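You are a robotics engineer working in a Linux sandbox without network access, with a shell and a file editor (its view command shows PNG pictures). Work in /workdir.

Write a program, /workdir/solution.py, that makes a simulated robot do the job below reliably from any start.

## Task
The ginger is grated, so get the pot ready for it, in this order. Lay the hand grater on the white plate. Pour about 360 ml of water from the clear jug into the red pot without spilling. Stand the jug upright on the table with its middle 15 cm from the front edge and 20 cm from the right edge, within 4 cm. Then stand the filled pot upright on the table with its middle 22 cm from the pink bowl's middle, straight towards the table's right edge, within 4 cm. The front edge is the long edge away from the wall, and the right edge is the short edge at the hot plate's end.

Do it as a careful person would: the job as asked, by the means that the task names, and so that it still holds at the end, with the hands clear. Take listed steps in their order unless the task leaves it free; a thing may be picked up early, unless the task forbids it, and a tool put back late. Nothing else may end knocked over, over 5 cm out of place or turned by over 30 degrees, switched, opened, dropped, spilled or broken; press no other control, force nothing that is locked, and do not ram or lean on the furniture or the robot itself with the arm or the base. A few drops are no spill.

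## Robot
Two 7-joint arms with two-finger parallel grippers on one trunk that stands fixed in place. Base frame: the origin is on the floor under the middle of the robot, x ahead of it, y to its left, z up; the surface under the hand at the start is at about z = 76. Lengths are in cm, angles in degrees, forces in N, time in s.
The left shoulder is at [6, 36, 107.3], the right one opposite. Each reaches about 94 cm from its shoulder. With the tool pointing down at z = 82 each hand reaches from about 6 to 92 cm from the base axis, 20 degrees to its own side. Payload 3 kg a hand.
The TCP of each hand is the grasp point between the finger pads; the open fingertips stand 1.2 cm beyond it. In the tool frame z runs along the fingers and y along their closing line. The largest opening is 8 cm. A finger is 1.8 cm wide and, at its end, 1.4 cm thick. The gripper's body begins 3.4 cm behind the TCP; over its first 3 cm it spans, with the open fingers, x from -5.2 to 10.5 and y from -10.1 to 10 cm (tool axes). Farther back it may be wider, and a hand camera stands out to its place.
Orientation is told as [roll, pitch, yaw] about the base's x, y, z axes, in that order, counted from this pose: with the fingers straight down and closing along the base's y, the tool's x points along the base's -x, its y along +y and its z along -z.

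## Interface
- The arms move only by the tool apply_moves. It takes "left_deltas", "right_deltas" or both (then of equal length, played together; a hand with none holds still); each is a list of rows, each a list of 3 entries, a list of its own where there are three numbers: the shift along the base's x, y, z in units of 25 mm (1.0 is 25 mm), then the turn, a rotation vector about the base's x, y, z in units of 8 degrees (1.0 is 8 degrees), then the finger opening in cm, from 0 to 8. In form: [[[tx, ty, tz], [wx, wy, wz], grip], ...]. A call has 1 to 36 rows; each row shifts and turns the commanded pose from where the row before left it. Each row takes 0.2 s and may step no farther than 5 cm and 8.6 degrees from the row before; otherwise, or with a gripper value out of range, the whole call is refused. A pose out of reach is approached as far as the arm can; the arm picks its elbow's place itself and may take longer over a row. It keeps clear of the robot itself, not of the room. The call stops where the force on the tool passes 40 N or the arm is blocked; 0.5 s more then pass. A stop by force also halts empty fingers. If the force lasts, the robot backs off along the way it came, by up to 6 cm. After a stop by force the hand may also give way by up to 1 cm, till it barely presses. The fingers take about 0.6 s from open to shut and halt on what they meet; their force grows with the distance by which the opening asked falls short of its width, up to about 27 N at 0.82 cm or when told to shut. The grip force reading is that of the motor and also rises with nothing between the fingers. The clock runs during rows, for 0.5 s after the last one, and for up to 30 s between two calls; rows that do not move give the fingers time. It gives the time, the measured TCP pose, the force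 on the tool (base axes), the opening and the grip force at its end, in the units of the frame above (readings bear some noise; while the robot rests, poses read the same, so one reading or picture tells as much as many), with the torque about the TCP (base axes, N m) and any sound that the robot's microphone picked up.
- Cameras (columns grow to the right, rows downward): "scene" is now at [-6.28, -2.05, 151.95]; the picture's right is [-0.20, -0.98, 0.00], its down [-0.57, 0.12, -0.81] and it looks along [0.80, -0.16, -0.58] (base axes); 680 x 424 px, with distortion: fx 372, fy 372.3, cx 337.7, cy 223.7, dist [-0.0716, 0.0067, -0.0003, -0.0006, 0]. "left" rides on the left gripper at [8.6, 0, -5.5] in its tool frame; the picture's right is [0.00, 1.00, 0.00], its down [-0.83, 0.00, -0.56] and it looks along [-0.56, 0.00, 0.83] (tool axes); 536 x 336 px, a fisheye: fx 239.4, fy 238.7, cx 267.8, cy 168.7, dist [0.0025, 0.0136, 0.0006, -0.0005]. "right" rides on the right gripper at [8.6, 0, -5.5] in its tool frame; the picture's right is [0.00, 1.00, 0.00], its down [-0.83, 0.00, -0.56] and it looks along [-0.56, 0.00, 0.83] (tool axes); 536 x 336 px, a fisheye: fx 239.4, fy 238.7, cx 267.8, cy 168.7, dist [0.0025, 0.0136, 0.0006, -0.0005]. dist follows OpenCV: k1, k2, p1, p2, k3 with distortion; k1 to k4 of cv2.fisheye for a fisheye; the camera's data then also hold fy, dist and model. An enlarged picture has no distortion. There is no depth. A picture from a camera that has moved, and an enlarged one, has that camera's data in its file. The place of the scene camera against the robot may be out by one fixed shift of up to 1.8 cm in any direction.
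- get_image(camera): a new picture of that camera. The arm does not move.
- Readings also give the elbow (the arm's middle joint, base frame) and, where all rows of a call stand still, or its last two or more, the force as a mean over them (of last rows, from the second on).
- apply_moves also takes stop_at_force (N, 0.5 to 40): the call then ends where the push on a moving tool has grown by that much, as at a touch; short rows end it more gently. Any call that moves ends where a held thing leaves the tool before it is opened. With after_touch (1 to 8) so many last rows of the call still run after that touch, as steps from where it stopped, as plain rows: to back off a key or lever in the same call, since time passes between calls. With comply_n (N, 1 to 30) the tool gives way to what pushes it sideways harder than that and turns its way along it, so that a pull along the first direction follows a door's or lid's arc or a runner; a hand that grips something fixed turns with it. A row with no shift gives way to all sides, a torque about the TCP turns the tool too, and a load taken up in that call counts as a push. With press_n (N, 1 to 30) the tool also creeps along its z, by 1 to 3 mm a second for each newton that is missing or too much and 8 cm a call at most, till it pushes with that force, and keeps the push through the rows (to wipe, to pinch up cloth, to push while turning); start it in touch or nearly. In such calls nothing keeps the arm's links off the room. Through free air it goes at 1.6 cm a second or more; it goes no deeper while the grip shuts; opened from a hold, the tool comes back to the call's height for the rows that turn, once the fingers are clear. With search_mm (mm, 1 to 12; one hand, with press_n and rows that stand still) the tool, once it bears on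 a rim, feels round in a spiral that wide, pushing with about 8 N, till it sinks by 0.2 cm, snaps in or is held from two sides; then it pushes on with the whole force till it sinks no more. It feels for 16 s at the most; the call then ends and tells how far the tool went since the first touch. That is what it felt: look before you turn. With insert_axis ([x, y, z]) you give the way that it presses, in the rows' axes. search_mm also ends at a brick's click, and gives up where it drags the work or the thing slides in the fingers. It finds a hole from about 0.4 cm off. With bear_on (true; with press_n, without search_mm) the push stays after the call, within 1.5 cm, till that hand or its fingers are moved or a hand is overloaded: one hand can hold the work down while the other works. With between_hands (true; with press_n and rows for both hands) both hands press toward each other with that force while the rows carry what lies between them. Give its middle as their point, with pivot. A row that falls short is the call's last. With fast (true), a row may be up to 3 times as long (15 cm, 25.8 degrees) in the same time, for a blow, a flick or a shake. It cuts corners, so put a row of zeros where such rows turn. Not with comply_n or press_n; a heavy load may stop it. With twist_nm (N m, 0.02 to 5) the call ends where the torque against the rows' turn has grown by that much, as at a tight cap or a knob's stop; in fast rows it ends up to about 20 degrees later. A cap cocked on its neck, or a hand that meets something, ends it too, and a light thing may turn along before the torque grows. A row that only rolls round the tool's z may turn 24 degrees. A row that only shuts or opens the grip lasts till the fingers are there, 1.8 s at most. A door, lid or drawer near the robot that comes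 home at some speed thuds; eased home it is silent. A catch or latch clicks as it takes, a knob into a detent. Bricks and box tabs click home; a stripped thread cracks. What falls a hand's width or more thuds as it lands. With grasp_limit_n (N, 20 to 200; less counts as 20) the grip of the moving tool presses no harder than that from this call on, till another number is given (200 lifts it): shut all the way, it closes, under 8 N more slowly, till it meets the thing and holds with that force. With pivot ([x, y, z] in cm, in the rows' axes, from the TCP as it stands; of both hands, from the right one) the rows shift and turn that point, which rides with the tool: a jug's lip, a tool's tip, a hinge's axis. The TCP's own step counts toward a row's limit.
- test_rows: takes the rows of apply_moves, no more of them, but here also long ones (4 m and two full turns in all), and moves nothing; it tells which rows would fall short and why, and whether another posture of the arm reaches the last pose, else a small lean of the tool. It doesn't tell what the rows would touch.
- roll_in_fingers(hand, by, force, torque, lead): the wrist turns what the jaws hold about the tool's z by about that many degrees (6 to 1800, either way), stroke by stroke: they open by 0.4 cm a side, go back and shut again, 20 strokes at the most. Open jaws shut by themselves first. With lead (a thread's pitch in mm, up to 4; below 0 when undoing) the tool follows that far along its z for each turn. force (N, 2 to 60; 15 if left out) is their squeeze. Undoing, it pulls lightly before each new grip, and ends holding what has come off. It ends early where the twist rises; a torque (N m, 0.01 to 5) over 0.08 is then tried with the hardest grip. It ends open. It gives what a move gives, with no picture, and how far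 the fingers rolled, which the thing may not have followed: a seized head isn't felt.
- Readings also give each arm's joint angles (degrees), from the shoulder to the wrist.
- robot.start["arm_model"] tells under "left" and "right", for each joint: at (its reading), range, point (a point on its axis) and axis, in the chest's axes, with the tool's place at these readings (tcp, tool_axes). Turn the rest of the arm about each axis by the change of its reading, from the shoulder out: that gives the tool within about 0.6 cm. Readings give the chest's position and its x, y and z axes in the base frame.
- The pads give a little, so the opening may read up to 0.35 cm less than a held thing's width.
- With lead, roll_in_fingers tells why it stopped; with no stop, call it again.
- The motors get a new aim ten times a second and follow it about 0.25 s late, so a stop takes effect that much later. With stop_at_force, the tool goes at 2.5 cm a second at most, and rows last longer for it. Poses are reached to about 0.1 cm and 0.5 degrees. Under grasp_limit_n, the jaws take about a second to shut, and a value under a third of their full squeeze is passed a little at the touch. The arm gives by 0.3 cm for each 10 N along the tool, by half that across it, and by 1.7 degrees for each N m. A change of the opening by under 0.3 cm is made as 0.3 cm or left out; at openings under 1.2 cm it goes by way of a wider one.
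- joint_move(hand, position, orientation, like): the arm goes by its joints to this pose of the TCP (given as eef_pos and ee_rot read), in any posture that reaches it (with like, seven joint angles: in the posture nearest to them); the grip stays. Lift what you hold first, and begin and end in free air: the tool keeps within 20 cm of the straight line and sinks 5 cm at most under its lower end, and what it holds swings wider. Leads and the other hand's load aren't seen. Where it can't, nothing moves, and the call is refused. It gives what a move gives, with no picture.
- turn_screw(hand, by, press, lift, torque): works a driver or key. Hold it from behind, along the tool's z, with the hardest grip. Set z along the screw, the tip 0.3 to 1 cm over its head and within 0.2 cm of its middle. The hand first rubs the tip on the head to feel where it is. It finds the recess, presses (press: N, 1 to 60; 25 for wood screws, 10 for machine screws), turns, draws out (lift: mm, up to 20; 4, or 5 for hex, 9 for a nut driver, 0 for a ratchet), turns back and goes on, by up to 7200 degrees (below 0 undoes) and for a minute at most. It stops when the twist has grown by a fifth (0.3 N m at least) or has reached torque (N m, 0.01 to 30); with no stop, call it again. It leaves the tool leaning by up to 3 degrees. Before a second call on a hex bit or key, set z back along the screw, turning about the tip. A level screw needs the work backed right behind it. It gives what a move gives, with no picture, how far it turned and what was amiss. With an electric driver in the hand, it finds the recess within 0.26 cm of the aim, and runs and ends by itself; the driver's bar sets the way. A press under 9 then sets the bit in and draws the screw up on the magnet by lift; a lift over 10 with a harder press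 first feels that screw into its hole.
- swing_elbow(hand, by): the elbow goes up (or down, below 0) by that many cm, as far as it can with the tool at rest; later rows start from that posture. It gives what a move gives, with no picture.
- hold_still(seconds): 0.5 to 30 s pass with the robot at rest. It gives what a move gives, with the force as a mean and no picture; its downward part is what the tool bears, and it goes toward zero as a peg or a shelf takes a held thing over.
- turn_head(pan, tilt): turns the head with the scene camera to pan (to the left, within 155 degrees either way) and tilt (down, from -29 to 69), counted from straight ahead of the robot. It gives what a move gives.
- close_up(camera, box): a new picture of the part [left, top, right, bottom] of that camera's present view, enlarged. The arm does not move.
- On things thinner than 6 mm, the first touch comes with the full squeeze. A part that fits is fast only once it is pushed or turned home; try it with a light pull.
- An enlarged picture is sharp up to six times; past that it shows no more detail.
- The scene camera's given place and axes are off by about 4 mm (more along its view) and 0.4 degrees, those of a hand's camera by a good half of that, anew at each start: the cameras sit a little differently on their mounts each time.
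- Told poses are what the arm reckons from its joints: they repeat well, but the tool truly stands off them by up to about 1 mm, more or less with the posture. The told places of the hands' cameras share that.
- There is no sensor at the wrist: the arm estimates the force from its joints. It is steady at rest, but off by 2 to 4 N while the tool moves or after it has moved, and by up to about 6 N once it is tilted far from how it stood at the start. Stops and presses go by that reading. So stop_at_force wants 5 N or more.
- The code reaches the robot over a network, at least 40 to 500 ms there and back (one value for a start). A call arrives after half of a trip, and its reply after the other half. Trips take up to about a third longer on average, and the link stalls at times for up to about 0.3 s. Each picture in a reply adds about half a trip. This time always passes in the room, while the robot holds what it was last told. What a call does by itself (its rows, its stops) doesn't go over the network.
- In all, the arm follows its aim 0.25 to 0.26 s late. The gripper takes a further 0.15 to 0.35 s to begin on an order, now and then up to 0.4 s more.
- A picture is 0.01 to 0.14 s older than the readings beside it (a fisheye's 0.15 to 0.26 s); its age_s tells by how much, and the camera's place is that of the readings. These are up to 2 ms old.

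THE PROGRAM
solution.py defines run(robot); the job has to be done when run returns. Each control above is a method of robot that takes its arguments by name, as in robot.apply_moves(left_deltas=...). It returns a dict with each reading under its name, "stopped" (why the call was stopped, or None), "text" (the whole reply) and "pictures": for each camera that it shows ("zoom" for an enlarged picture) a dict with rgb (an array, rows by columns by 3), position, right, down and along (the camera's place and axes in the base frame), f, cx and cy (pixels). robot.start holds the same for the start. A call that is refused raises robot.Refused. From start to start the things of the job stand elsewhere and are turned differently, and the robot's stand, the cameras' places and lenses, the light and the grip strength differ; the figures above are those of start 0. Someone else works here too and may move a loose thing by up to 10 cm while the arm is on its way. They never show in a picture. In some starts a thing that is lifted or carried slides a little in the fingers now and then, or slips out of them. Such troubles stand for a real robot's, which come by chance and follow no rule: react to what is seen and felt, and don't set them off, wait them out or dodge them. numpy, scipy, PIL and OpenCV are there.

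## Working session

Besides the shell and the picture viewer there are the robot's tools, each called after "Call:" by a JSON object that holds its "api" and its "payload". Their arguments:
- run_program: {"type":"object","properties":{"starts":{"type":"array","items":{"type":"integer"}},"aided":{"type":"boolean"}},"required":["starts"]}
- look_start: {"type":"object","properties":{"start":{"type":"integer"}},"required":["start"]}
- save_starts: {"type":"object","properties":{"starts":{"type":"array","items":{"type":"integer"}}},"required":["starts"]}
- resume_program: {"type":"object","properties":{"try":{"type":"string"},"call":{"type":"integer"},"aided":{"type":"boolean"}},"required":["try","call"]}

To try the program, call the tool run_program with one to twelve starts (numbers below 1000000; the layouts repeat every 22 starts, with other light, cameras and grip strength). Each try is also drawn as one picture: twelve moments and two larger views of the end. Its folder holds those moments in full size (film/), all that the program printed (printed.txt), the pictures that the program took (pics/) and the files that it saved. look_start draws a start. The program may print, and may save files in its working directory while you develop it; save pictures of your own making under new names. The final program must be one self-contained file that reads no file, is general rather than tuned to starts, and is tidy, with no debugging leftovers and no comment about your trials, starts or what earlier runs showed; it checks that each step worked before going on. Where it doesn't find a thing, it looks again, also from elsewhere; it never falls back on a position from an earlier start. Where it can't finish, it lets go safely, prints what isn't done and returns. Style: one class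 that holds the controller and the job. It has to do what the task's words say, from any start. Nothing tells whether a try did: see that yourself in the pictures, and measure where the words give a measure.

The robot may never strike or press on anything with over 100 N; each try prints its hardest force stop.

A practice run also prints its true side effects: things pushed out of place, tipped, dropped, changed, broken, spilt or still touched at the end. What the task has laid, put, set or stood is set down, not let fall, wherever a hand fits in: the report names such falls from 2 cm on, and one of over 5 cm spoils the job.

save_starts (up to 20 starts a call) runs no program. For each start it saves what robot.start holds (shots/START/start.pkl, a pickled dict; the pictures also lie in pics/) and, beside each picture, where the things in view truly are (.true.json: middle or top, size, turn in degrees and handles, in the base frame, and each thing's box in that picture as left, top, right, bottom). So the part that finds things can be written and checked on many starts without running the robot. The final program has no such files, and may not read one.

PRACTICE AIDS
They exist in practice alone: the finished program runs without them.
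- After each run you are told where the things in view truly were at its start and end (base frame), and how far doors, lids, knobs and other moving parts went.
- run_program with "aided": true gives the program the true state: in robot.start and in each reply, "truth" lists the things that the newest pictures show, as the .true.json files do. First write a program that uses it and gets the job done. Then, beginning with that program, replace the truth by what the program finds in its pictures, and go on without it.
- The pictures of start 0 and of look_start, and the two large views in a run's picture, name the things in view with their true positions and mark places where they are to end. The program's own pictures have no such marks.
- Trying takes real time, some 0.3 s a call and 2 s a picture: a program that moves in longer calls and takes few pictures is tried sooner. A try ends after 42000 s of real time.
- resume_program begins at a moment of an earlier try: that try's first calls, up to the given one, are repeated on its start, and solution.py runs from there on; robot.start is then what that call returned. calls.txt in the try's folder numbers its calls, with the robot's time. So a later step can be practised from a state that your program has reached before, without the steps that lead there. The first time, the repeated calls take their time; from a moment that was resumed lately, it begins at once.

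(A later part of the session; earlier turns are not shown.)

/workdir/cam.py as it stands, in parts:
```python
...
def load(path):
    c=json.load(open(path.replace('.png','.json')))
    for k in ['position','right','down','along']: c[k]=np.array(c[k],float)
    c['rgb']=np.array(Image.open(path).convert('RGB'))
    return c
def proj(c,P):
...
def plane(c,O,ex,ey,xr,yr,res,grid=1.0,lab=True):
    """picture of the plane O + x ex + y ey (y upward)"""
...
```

Call:
{"api": "run_program", "payload": {"starts": [0,1,2,3,4,5,6,7,8,9,10,11], "aided": true}}

```text
start 0: the program ran to its end; ended at 36 s after 23 calls; force stops 0; side effects: none; picture: runs/013_start0/film.png
truly, at the start (base frame, cm): hand grater middle [67.7, 1.7, 76.9], turned 5.0 degrees; side plate middle [66.0, 22.9, 76.9], turned -16.0 degrees; water jug middle [56.8, -12.9, 86.5], turned -83.0 degrees; red milk pot middle [85.0, -17.5, 81.3], turned -92.0 degrees; dark wooden table top [90.5, 25.0, 76.0], turned -90.0 degrees
truly, at the end (base frame, cm): hand grater middle [67.7, 1.7, 76.9], turned 5.0 degrees; side plate middle [66.0, 22.9, 76.9], turned -16.0 degrees; water jug middle [56.8, -12.9, 86.5], turned -83.0 degrees; red milk pot middle [85.0, -17.5, 81.3], turned -92.0 degrees; dark wooden table top [90.5, 25.0, 76.0], turned -90.0 degrees; sponge middle [82.5, -41.0, 77.6]
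truly, parts that move: left hot plate heat dial turns from 210 (shut) to 0 (open) degrees: 210 at the start, 210 to 210 on the way, 210 at the end; right hot plate heat dial turns from 210 (shut) to 0 (open) degrees: 210 at the start, 210 to 210 on the way, 210 at the end
{'pink plastic bowl': ([91.7, 28.9, 79.0], -90.0)}

start 1: the program ran to its end; ended at 34 s after 23 calls; force stops 0; side effects: none; picture: runs/013_start1/film.png
truly, at the start (base frame, cm): hand grater middle [74.6, 20.9, 76.9], turned 88.0 degrees; side plate middle [55.9, 33.5, 76.9], turned -164.0 degrees; water jug middle [56.8, 13.3, 86.5], turned 171.0 degrees; red milk pot middle [76.3, -12.3, 81.3], turned -69.0 degrees; dark wooden table top [80.5, 20.0, 76.0], turned -90.0 degrees; ginger piece middle [50.3, 50.1, 77.0], turned -90.0 degrees
truly, at the end (base frame, cm): hand grater middle [74.6, 20.9, 76.9], turned 88.0 degrees; side plate middle [55.9, 33.5, 76.9], turned -164.0 degrees; water jug middle [56.8, 13.3, 86.5], turned 171.0 degrees; red milk pot middle [76.3, -12.3, 81.3], turned -69.0 degrees; dark wooden table top [80.5, 20.0, 76.0], turned -90.0 degrees; sponge middle [72.5, -46.0, 77.6]; ginger piece middle [50.3, 50.1, 77.0], turned -90.0 degrees
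truly, parts that move: left hot plate heat dial turns from 210 (shut) to 0 (open) degrees: 210 at the start, 210 to 210 on the way, 210 at the end
{'pink plastic bowl': ([87.4, 24.2, 79.0], -90.0)}

start 2: the program ran to its end; ended at 36 s after 23 calls; force stops 0; side effects: none; picture: runs/013_start2/film.png
truly, at the start (base frame, cm): hand grater middle [75.2, 13.8, 76.9], turned -38.0 degrees; side plate middle [30.1, 23.2, 76.9], turned 89.0 degrees; water jug middle [39.4, -6.4, 86.5], turned 98.0 degrees; red milk pot middle [56.6, -11.1, 81.3], turned -98.0 degrees; dark wooden table top [65.5, 25.0, 76.0], turned -90.0 degrees; right hot plate heat dial middle [72.8, -37.0, 80.3], turned to 210.0 degrees (shut 210.0, open 0.0); sponge middle [57.5, -41.0, 77.6]; left hot plate heat dial middle [72.8, -14.0, 80.3], turned to 210.0 degrees (shut 210.0, open 0.0); pink plastic bowl middle [67.3, 43.9, 79.0], turned -90.0 degrees; hot plate middle [87.0, -25.5, 80.2], turned -90.0 degrees
truly, at the end (base frame, cm): hand grater middle [75.2, 13.8, 76.9], turned -38.0 degrees; side plate middle [30.1, 23.2, 76.9], turned 89.0 degrees; water jug middle [39.4, -6.4, 86.5], turned 98.0 degrees; red milk pot middle [56.6, -11.1, 81.3], turned -98.0 degrees; dark wooden table top [65.5, 25.0, 76.0], turned -90.0 degrees; ginger piece middle [35.3, 55.1, 77.0], turned -90.0 degrees; sponge middle [57.5, -41.0, 77.6]; ginger root middle [45.1, 65.1, 77.1], turned -90.0 degrees
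truly, parts that move: right hot plate heat dial turns from 210 (shut) to 0 (open) degrees: 210 at the start, 210 to 210 on the way, 210 at the end; left hot plate heat dial turns from 210 (shut) to 0 (open) degrees: 210 at the start, 210 to 210 on the way, 210 at the end; dial turns from 0 (shut) to 355 (open) degrees: 0 at the start, 0 to 0 on the way, 0 at the end
{'pink plastic bowl': ([67.3, 43.9, 79.0], -90.0)}

start 3: the program ran to its end; ended at 38 s after 23 calls; force stops 0; side effects: none; picture: runs/013_start3/film.png
truly, at the start (base frame, cm): hand grater middle [70.8, 36.4, 76.9], turned 104.0 degrees; side plate middle [49.6, 33.0, 76.9], turned 40.0 degrees; water jug middle [50.0, 0.9, 86.5], turned 71.0 degrees; red milk pot middle [73.1, -2.6, 81.3], turned -76.0 degrees; dark wooden table top [80.5, 20.0, 76.0], turned -90.0 degrees; ginger piece middle [50.3, 50.1, 77.0], turned -90.0 degrees; left hot plate heat dial middle [87.8, -19.0, 80.3], turned to 210.0 degrees (shut 210.0, open 0.0)
truly, at the end (base frame, cm): hand grater middle [70.8, 36.4, 76.9], turned 104.0 degrees; side plate middle [49.6, 33.0, 76.9], turned 40.0 degrees; water jug middle [50.0, 0.9, 86.5], turned 71.0 degrees; red milk pot middle [73.1, -2.6, 81.3], turned -76.0 degrees; dark wooden table top [80.5, 20.0, 76.0], turned -90.0 degrees; sponge middle [72.5, -46.0, 77.6]; ginger piece middle [50.3, 50.1, 77.0], turned -90.0 degrees
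truly, parts that move: left hot plate heat dial turns from 210 (shut) to 0 (open) degrees: 210 at the start, 210 to 210 on the way, 210 at the end
{'pink plastic bowl': ([88.4, 25.6, 79.0], -90.0)}

start 4: the program ran to its end; ended at 32 s after 23 calls; force stops 0; side effects: none; picture: runs/013_start4/film.png
truly, at the start (base frame, cm): hand grater middle [83.4, 17.8, 76.9], turned 147.0 degrees; side plate middle [59.3, 21.1, 76.9], turned 91.0 degrees; water jug middle [59.9, -22.0, 86.5], turned -171.0 degrees; red milk pot middle [81.6, -8.6, 81.3], turned -98.0 degrees; dark wooden table top [90.5, 25.0, 76.0], turned -90.0 degrees
truly, at the end (base frame, cm): hand grater middle [83.4, 17.8, 76.9], turned 147.0 degrees; side plate middle [59.3, 21.1, 76.9], turned 91.0 degrees; water jug middle [59.9, -22.0, 86.5], turned -171.0 degrees; red milk pot middle [81.6, -8.6, 81.3], turned -98.0 degrees; dark wooden table top [90.5, 25.0, 76.0], turned -90.0 degrees; sponge middle [82.5, -41.0, 77.6]
truly, parts that move: left hot plate heat dial turns from 210 (shut) to 0 (open) degrees: 210 at the start, 210 to 210 on the way, 210 at the end
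{'pink plastic bowl': ([85.3, 45.6, 79.0], -90.0)}

start 5: the program ran to its end; ended at 37 s after 23 calls; force stops 0; side effects: none; picture: runs/013_start5/film.png
truly, at the start (base frame, cm): hand grater middle [67.6, 21.7, 76.9], turned 98.0 degrees; side plate middle [46.5, 22.1, 76.9], turned 131.0 degrees; water jug middle [42.6, -3.8, 86.5], turned -177.0 degrees; red milk pot middle [65.8, -4.8, 81.3], turned 177.0 degrees; dark wooden table top [75.5, 25.0, 76.0], turned -90.0 degrees; sponge middle [67.5, -41.0, 77.6]
truly, at the end (base frame, cm): hand grater middle [67.6, 21.7, 76.9], turned 98.0 degrees; side plate middle [46.5, 22.1, 76.9], turned 131.0 degrees; water jug middle [42.6, -3.8, 86.5], turned -177.0 degrees; red milk pot middle [65.8, -4.8, 81.3], turned 177.0 degrees; dark wooden table top [75.5, 25.0, 76.0], turned -90.0 degrees; ginger piece middle [45.3, 55.1, 77.0], turned -90.0 degrees; sponge middle [67.5, -41.0, 77.6]
truly, parts that move: left hot plate heat dial turns from 210 (shut) to 0 (open) degrees: 210 at the start, 210 to 210 on the way, 210 at the end; right hot plate heat dial turns from 210 (shut) to 0 (open) degrees: 210 at the start, 210 to 210 on the way, 210 at the end
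{'pink plastic bowl': ([84.5, 27.8, 79.0], -90.0)}

start 6: the program ran to its end; ended at 36 s after 23 calls; force stops 0; side effects: none; picture: runs/013_start6/film.png
truly, at the start (base frame, cm): hand grater middle [78.9, 22.4, 76.9], turned -20.0 degrees; side plate middle [46.6, 33.6, 76.9], turned 17.0 degrees; water jug middle [46.5, -7.7, 86.5], turned 96.0 degrees; red milk pot middle [71.3, -1.5, 81.3], turned -62.0 degrees; dark wooden table top [80.5, 25.0, 76.0], turned -90.0 degrees; pink plastic bowl middle [74.8, 41.5, 79.0], turned -90.0 degrees; ginger piece middle [50.3, 55.1, 77.0], turned -90.0 degrees
truly, at the end (base frame, cm): hand grater middle [78.9, 22.4, 76.9], turned -20.0 degrees; side plate middle [46.6, 33.6, 76.9], turned 17.0 degrees; water jug middle [46.5, -7.7, 86.5], turned 96.0 degrees; red milk pot middle [71.3, -1.5, 81.3], turned -62.0 degrees; dark wooden table top [80.5, 25.0, 76.0], turned -90.0 degrees; sponge middle [72.5, -41.0, 77.6]; ginger piece middle [50.3, 55.1, 77.0], turned -90.0 degrees
truly, parts that move: left hot plate heat dial turns from 210 (shut) to 0 (open) degrees: 210 at the start, 210 to 210 on the way, 210 at the end
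{'pink plastic bowl': ([74.8, 41.5, 79.0], -90.0)}

start 7: the program ran to its end; ended at 37 s after 23 calls; force stops 0; side effects: none; picture: runs/013_start7/film.png
truly, at the start (base frame, cm): hand grater middle [82.4, 12.1, 76.9], turned 173.0 degrees; side plate middle [60.3, 34.7, 76.9], turned 2.0 degrees; water jug middle [52.3, -12.3, 86.5], turned 176.0 degrees; red milk pot middle [76.6, -16.5, 81.3], turned -98.0 degrees; dark wooden table top [85.5, 30.0, 76.0], turned -90.0 degrees
truly, at the end (base frame, cm): hand grater middle [82.4, 12.1, 76.9], turned 173.0 degrees; side plate middle [60.3, 34.7, 76.9], turned 2.0 degrees; water jug middle [52.3, -12.3, 86.5], turned 176.0 degrees; red milk pot middle [76.6, -16.5, 81.3], turned -98.0 degrees; dark wooden table top [85.5, 30.0, 76.0], turned -90.0 degrees; sponge middle [77.5, -36.0, 77.6]
truly, parts that move: left hot plate heat dial turns from 210 (shut) to 0 (open) degrees: 210 at the start, 210 to 210 on the way, 210 at the end; right hot plate heat dial turns from 210 (shut) to 0 (open) degrees: 210 at the start, 210 to 210 on the way, 210 at the end
{'pink plastic bowl': ([94.0, 32.0, 79.0], -90.0)}

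start 8: the program ran to its end; ended at 43 s after 23 calls; force stops 0; side effects: none; picture: runs/013_start8/film.png
truly, at the start (base frame, cm): hand grater middle [52.5, 6.5, 76.9], turned 45.0 degrees; side plate middle [55.8, 32.3, 76.9], turned 129.0 degrees; water jug middle [51.8, -16.8, 86.5], turned -99.0 degrees; red milk pot middle [71.6, -20.4, 81.3], turned -98.0 degrees; dark wooden table top [80.5, 25.0, 76.0], turned -90.0 degrees; pink plastic bowl middle [82.8, 27.0, 79.0], turned -90.0 degrees; sponge middle [72.5, -41.0, 77.6]; right hot plate heat dial middle [87.8, -37.0, 80.3], turned to 210.0 degrees (shut 210.0, open 0.0)
truly, at the end (base frame, cm): hand grater middle [52.5, 6.5, 76.9], turned 45.0 degrees; side plate middle [55.8, 32.3, 76.9], turned 129.0 degrees; water jug middle [51.8, -16.8, 86.5], turned -99.0 degrees; red milk pot middle [71.6, -20.4, 81.3], turned -98.0 degrees; dark wooden table top [80.5, 25.0, 76.0], turned -90.0 degrees; sponge middle [72.5, -41.0, 77.6]; ginger piece middle [50.3, 55.1, 77.0], turned -90.0 degrees
truly, parts that move: right hot plate heat dial turns from 210 (shut) to 0 (open) degrees: 210 at the start, 210 to 210 on the way, 210 at the end; left hot plate heat dial turns from 210 (shut) to 0 (open) degrees: 210 at the start, 210 to 210 on the way, 210 at the end
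{'pink plastic bowl': ([82.8, 27.0, 79.0], -90.0)}

start 9: the program ran to its end; ended at 36 s after 23 calls; force stops 0; side effects: none; picture: runs/013_start9/film.png
truly, at the start (base frame, cm): hand grater middle [83.5, 5.0, 76.9], turned 61.0 degrees; side plate middle [58.3, 9.9, 76.9], turned 158.0 degrees; water jug middle [54.2, -16.0, 86.5], turned -81.0 degrees; red milk pot middle [76.6, -21.3, 81.3], turned -98.0 degrees; dark wooden table top [85.5, 25.0, 76.0], turned -90.0 degrees; pink plastic bowl middle [87.6, 29.7, 79.0], turned -90.0 degrees
truly, at the end (base frame, cm): hand grater middle [83.5, 5.0, 76.9], turned 61.0 degrees; side plate middle [58.3, 9.9, 76.9], turned 158.0 degrees; water jug middle [54.2, -16.0, 86.5], turned -81.0 degrees; red milk pot middle [76.6, -21.3, 81.3], turned -98.0 degrees; dark wooden table top [85.5, 25.0, 76.0], turned -90.0 degrees; sponge middle [77.5, -41.0, 77.6]
truly, parts that move: left hot plate heat dial turns from 210 (shut) to 0 (open) degrees: 210 at the start, 210 to 210 on the way, 210 at the end; right hot plate heat dial turns from 210 (shut) to 0 (open) degrees: 210 at the start, 210 to 210 on the way, 210 at the end
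{'pink plastic bowl': ([87.6, 29.7, 79.0], -90.0)}

start 10: the program ran to its end; ended at 35 s after 23 calls; force stops 0; side effects: none; picture: runs/013_start10/film.png
truly, at the start (base frame, cm): hand grater middle [89.7, 16.0, 76.9], turned -75.0 degrees; side plate middle [59.2, 22.9, 76.9], turned 90.0 degrees; water jug middle [51.6, -12.3, 86.5], turned -172.0 degrees; red milk pot middle [71.6, -5.6, 81.3], turned -98.0 degrees; dark wooden table top [80.5, 20.0, 76.0], turned -90.0 degrees; left hot plate heat dial middle [87.8, -19.0, 80.3], turned to 210.0 degrees (shut 210.0, open 0.0); pink plastic bowl middle [74.8, 45.2, 79.0], turned -90.0 degrees
truly, at the end (base frame, cm): hand grater middle [89.7, 16.0, 76.9], turned -75.0 degrees; side plate middle [59.2, 22.9, 76.9], turned 90.0 degrees; water jug middle [51.6, -12.3, 86.5], turned -172.0 degrees; red milk pot middle [71.6, -5.6, 81.3], turned -98.0 degrees; dark wooden table top [80.5, 20.0, 76.0], turned -90.0 degrees; sponge middle [72.5, -46.0, 77.6]; ginger piece middle [50.3, 50.1, 77.0], turned -90.0 degrees
truly, parts that move: left hot plate heat dial turns from 210 (shut) to 0 (open) degrees: 210 at the start, 210 to 210 on the way, 210 at the end; dial turns from 0 (shut) to 355 (open) degrees: 0 at the start, 0 to 0 on the way, 0 at the end; kitchen scale tare button slides from 0 (shut) to 2 (open) mm: -0 at the start, -0 to -0 on the way, -0 at the end
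{'pink plastic bowl': ([74.8, 45.2, 79.0], -90.0)}

start 11: the program ran to its end; ended at 34 s after 23 calls; force stops 0; side effects: none; picture: runs/013_start11/film.png
truly, at the start (base frame, cm): hand grater middle [69.9, 27.5, 76.9], turned 94.0 degrees; side plate middle [43.5, 15.8, 76.9], turned 177.0 degrees; water jug middle [41.5, -14.4, 86.5], turned 12.0 degrees; red milk pot middle [66.6, -15.8, 81.3], turned -98.0 degrees; dark wooden table top [75.5, 15.0, 76.0], turned -90.0 degrees; left hot plate heat dial middle [82.8, -24.0, 80.3], turned to 210.0 degrees (shut 210.0, open 0.0); sponge middle [67.5, -51.0, 77.6]; pink plastic bowl middle [84.8, 16.7, 79.0], turned -90.0 degrees; ginger piece middle [45.3, 45.1, 77.0], turned -90.0 degrees
truly, at the end (base frame, cm): hand grater middle [69.9, 27.5, 76.9], turned 94.0 degrees; side plate middle [43.5, 15.8, 76.9], turned 177.0 degrees; water jug middle [41.5, -14.4, 86.5], turned 12.0 degrees; red milk pot middle [66.6, -15.8, 81.3], turned -98.0 degrees; dark wooden table top [75.5, 15.0, 76.0], turned -90.0 degrees; ginger piece middle [45.3, 45.1, 77.0], turned -90.0 degrees; sponge middle [67.5, -51.0, 77.6]
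truly, parts that move: left hot plate heat dial turns from 210 (shut) to 0 (open) degrees: 210 at the start, 210 to 210 on the way, 210 at the end; dial turns from 0 (shut) to 355 (open) degrees: 0 at the start, 0 to 0 on the way, 0 at the end
{'pink plastic bowl': ([84.8, 16.7, 79.0], -90.0)}
```

```bash
cd /workdir; cat > ds.py <<'EOF'
import pickle,glob,numpy as np,cv2
from PIL import Image
from cam import *
def data(pat='runs/013_start*'):
    fs=sorted(glob.glob(pat+'/data.pkl'),key=lambda f:int(f.split('start')[1].split('/')[0]))
    return {int(f.split('start')[1].split('/')[0]):pickle.load(open(f,'rb')) for f in fs}
def mont(ims,cols,out='m0.png',size=None):
    if size: ims=[cv2.resize(i,size,interpolation=cv2.INTER_AREA) for i in ims]
    ims=[np.dstack([i]*3) if i.ndim==2 else i for i in ims]
    H=max(i.shape[0] for i in ims); W=max(i.shape[1] for i in ims)
    M=np.zeros((H*((len(ims)+cols-1)//cols),W*cols,3),np.uint8)
    for k,i in enumerate(ims): M[k//cols*H:k//cols*H+i.shape[0],k%cols*W:k%cols*W+i.shape[1]]=i
    Image.fromarray(M).save(out)
EOF
python -c "
from ds import *
D=data()
mont([d['jug_z']['rgb'] for d in D.values()],4,'m0.png',(400,400))
mont([D[s]['scene']['rgb'] for s in (0,2,7,11)],2,'m1.png')
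mont([D[s][k]['rgb'] for s in (1,3,8) for k in ('grater_z','pot_z','plate_z','bowl_z')],4,'m2.png',(400,400))
"
```

```text
(no output)
```

View /workdir/m0.png

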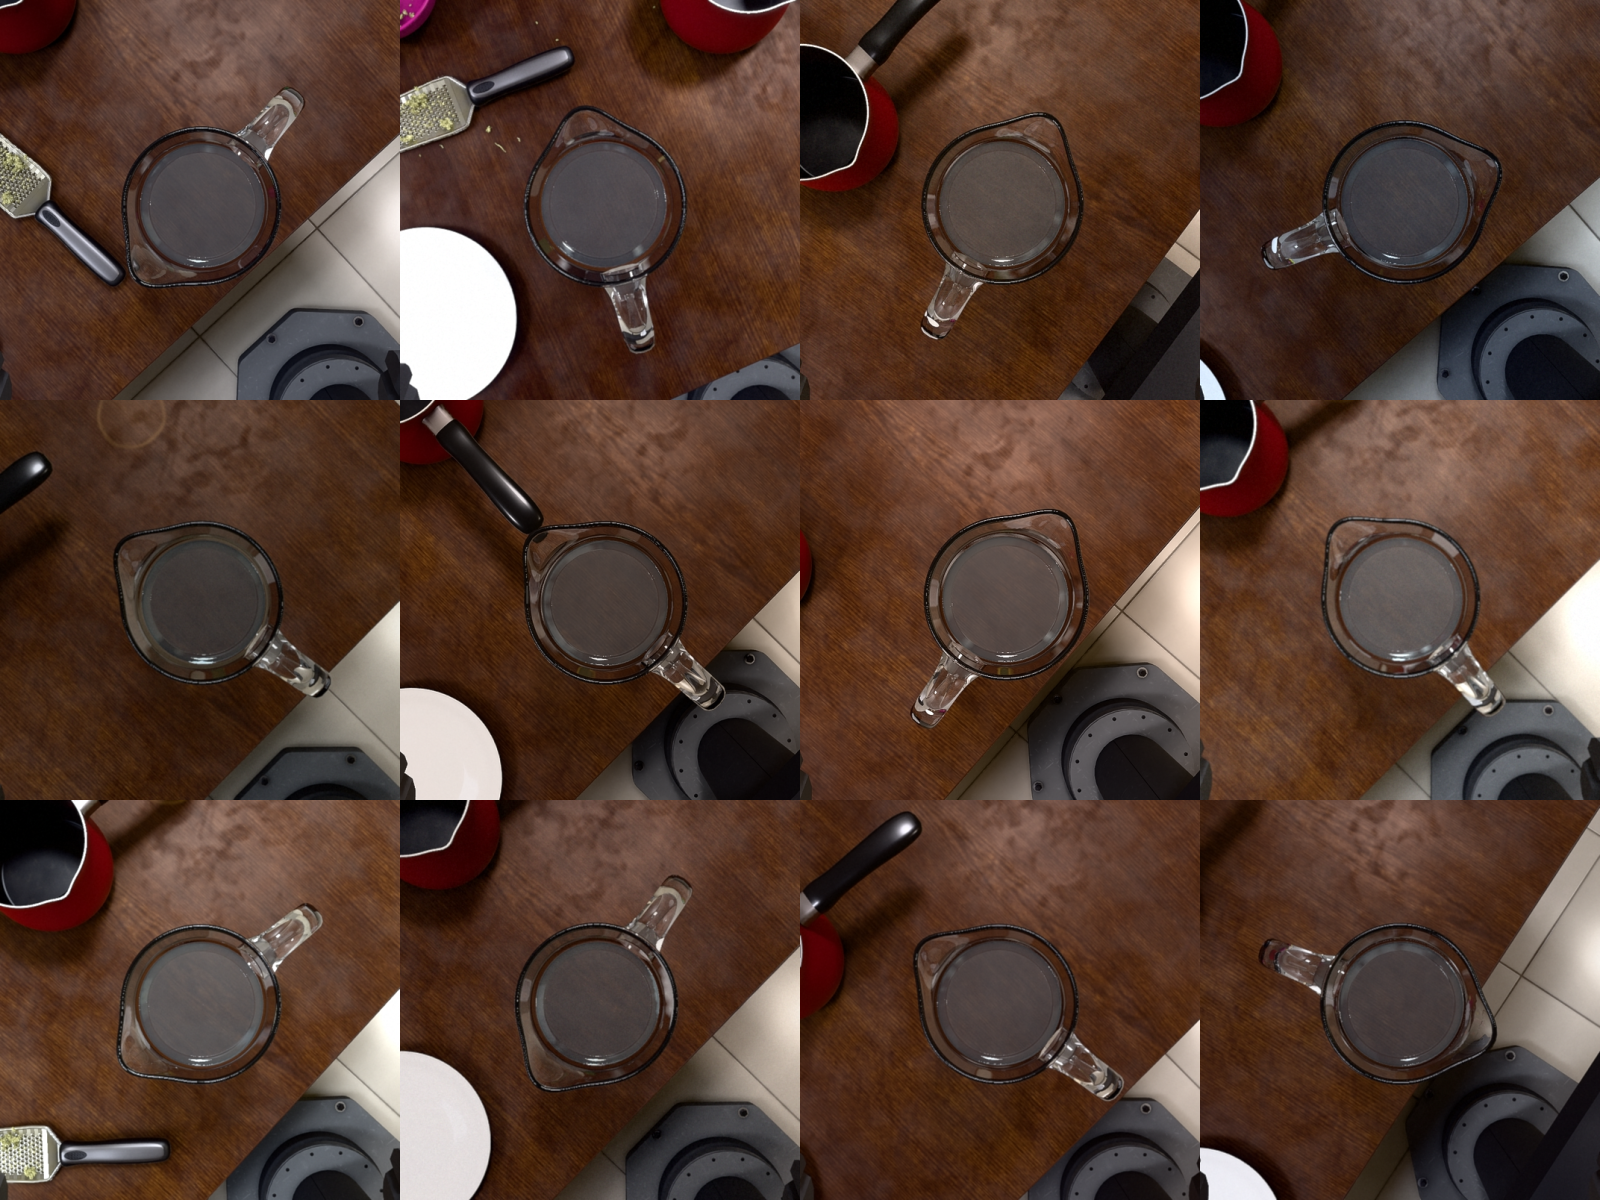

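View /workdir/m1.png

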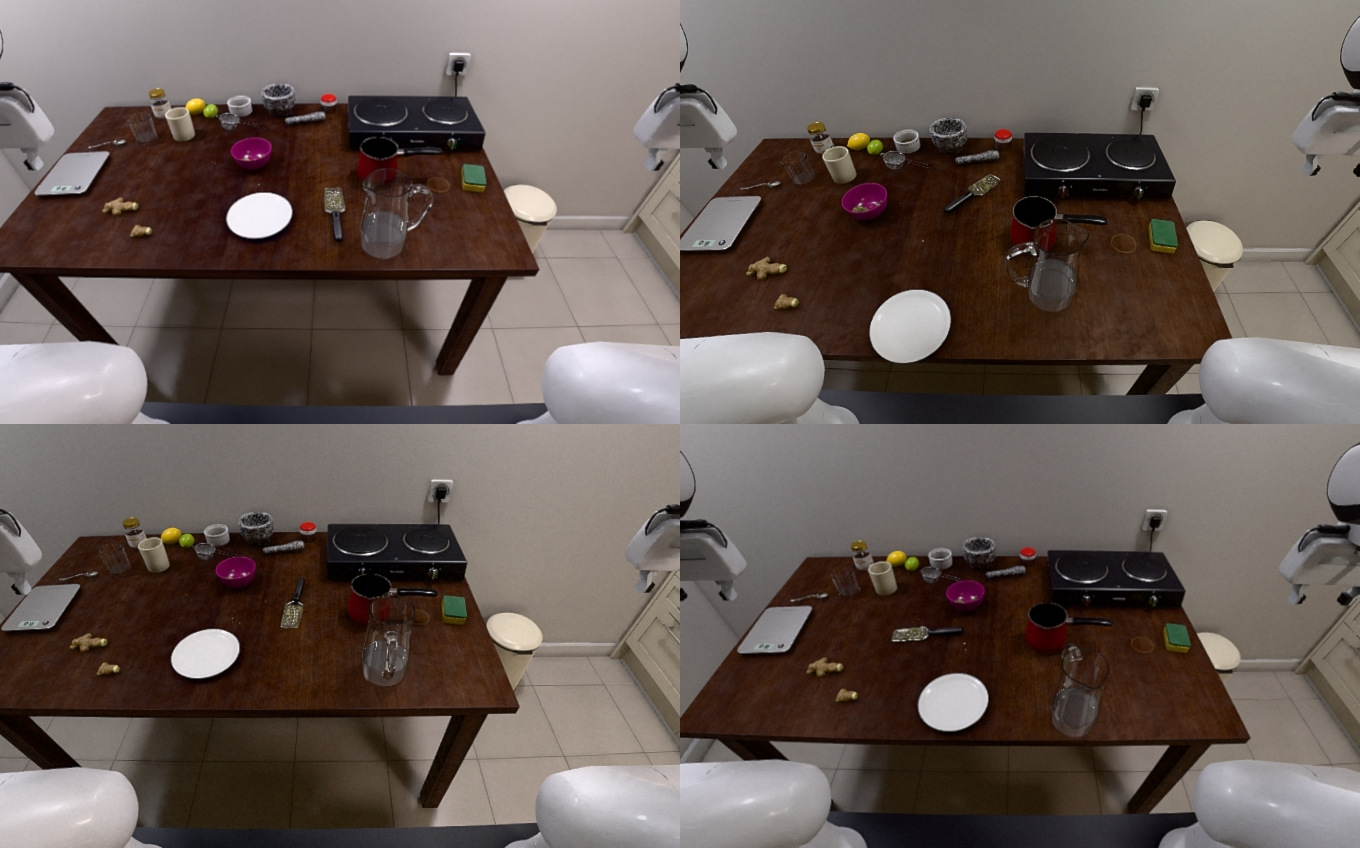

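View /workdir/m2.png

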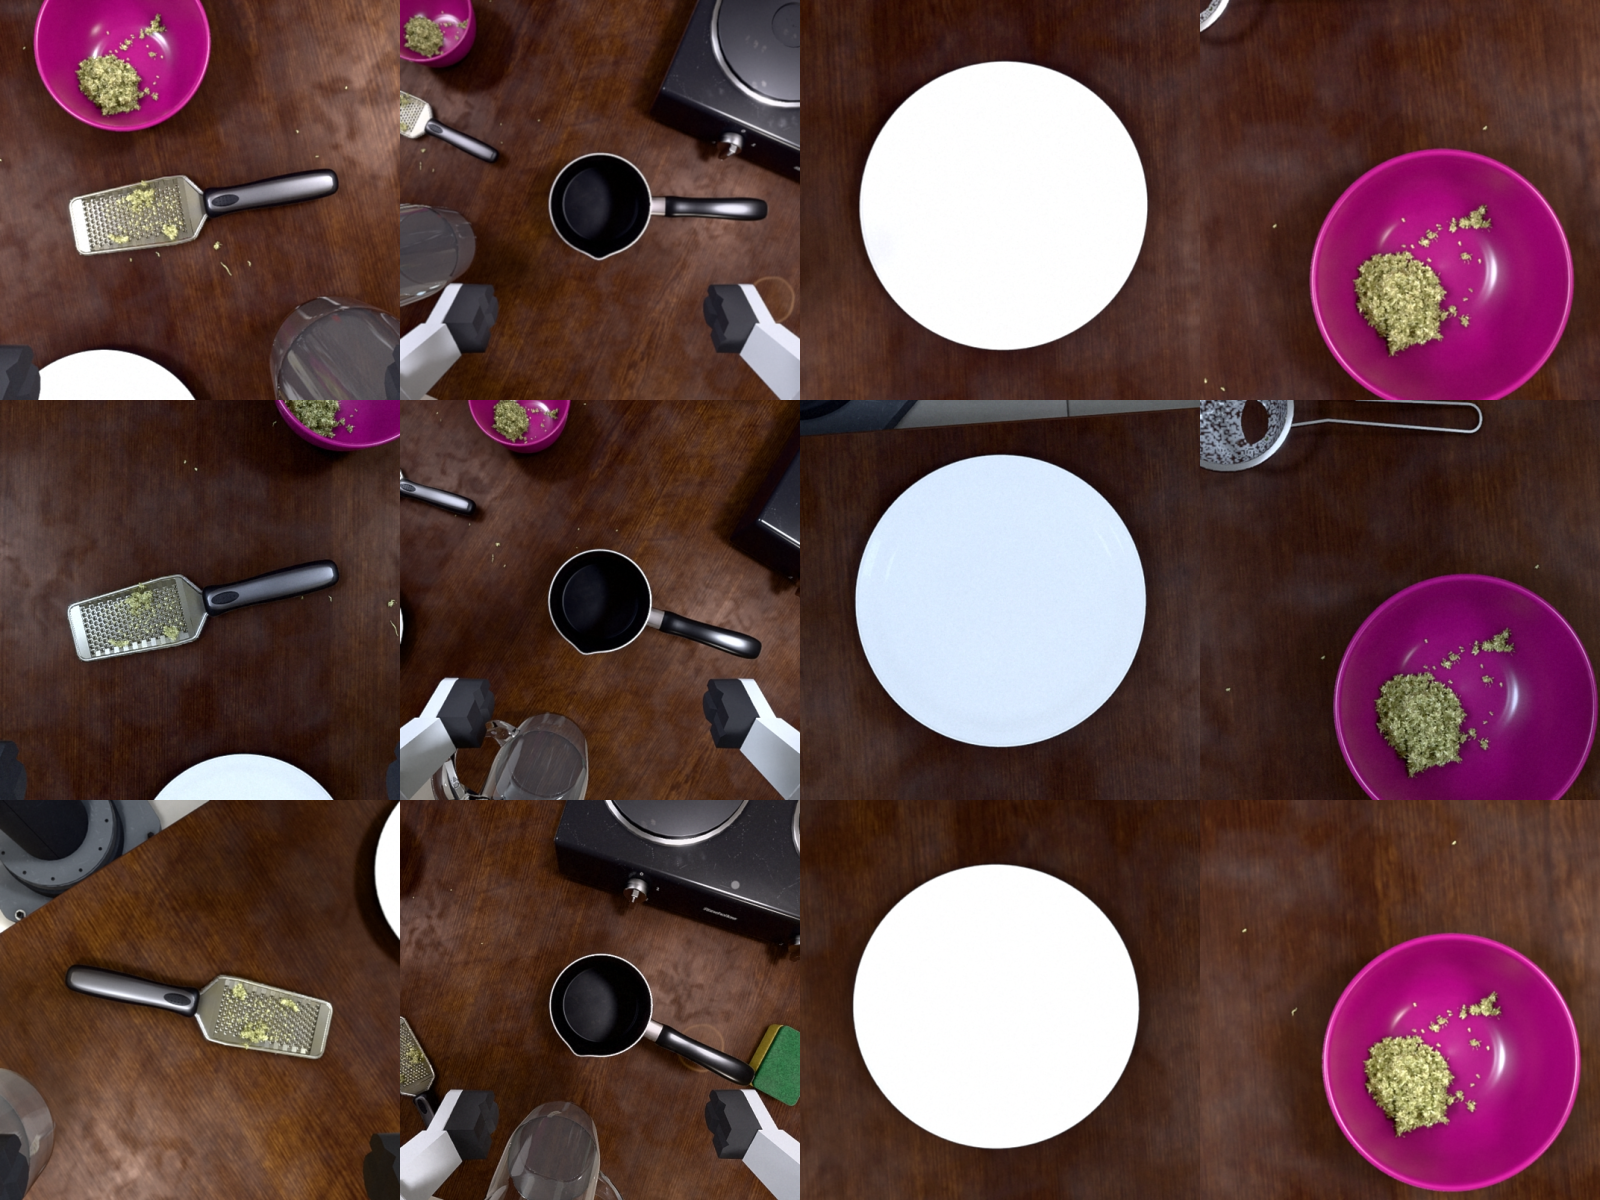

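```bash
cd /workdir; cat > avg.py <<'EOF'
from ds import *
D=data()
def pose(d,n):
    t=d['truth'][n]; off={'water jug':2.45,'red milk pot':6.25}.get(n,0); P=np.array(t['centre'])-off*u(t['yaw']); P[2]=76; return P,t['yaw']
out=[]
for key,n,z,xr,yr in (('jug_z','water jug',21,(-8,14),(-7,7)),('jug_z','water jug',16.5,(-8,14),(-7,7)),('pot_z','red milk pot',10.5,(-8,20),(-8,8)),('grater_z','hand grater',1,(-13,13),(-5,5))):
    ims=[]
    for s,d in D.items():
        P,y=pose(d,n); ims.append(plane(d[key],P+[0,0,z],u(y),u(y+90),xr,yr,0.035,grid=0).astype(float))
    im=np.median(ims,0); im=(255*(im/255)**0.7).astype(np.uint8)
    for x in range(xr[0],xr[1]):
        for y in range(yr[0],yr[1]): cv2.circle(im,(int(round((x-xr[0])/.035)),int(round((yr[1]-y)/.035))),1 if (x%5 or y%5) else 3,(0,255,0),-1)
    out.append(im)
mont(out,2,'m0.png')
# rim radius profile of the jug
for key,n,z,sg in (('jug_z','water jug',21,-1),('pot_z','red milk pot',10.5,1)):
  prof=[]
  for s,d in D.items():
    P,y=pose(d,n); c=d[key]; g=c['rgb'].astype(np.float32).mean(2); rs=np.arange(4.4,7.2,.02); row=[]
    for a in range(-180,180,10):
        uv=proj(c,P+[0,0,z]+rs[:,None]*u(y+a)).astype(np.float32)
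        v=cv2.remap(g,uv[None,:,0],uv[None,:,1],cv2.INTER_LINEAR)[0]; row.append(rs[np.argmax(sg*cv2.GaussianBlur(v[None],(0,0),3)[0])])
    prof.append(row)
  print(n,np.median(prof,0).round(2).tolist())
EOF
python avg.py
```

```text
water jug [6.16, 6.03, 5.43, 4.99, 4.88, 4.85, 4.79, 4.82, 4.82, 4.76, 4.93, 4.82, 4.82, 4.79, 4.8, 4.77, 4.77, 4.73, 4.66, 4.65, 4.76, 4.67, 4.7, 4.74, 4.79, 4.86, 4.85, 4.9, 4.84, 4.85, 4.83, 4.86, 4.84, 5.07, 5.36, 5.99]
red milk pot [5.55, 5.55, 5.55, 5.56, 5.57, 5.58, 5.57, 5.56, 5.74, 6.0, 5.71, 5.54, 5.54, 5.53, 5.53, 5.56, 5.54, 5.52, 5.65, 5.6, 5.58, 5.59, 5.57, 5.57, 5.54, 5.53, 5.55, 5.55, 5.56, 5.58, 5.6, 5.58, 5.56, 5.56, 5.56, 5.56]
```

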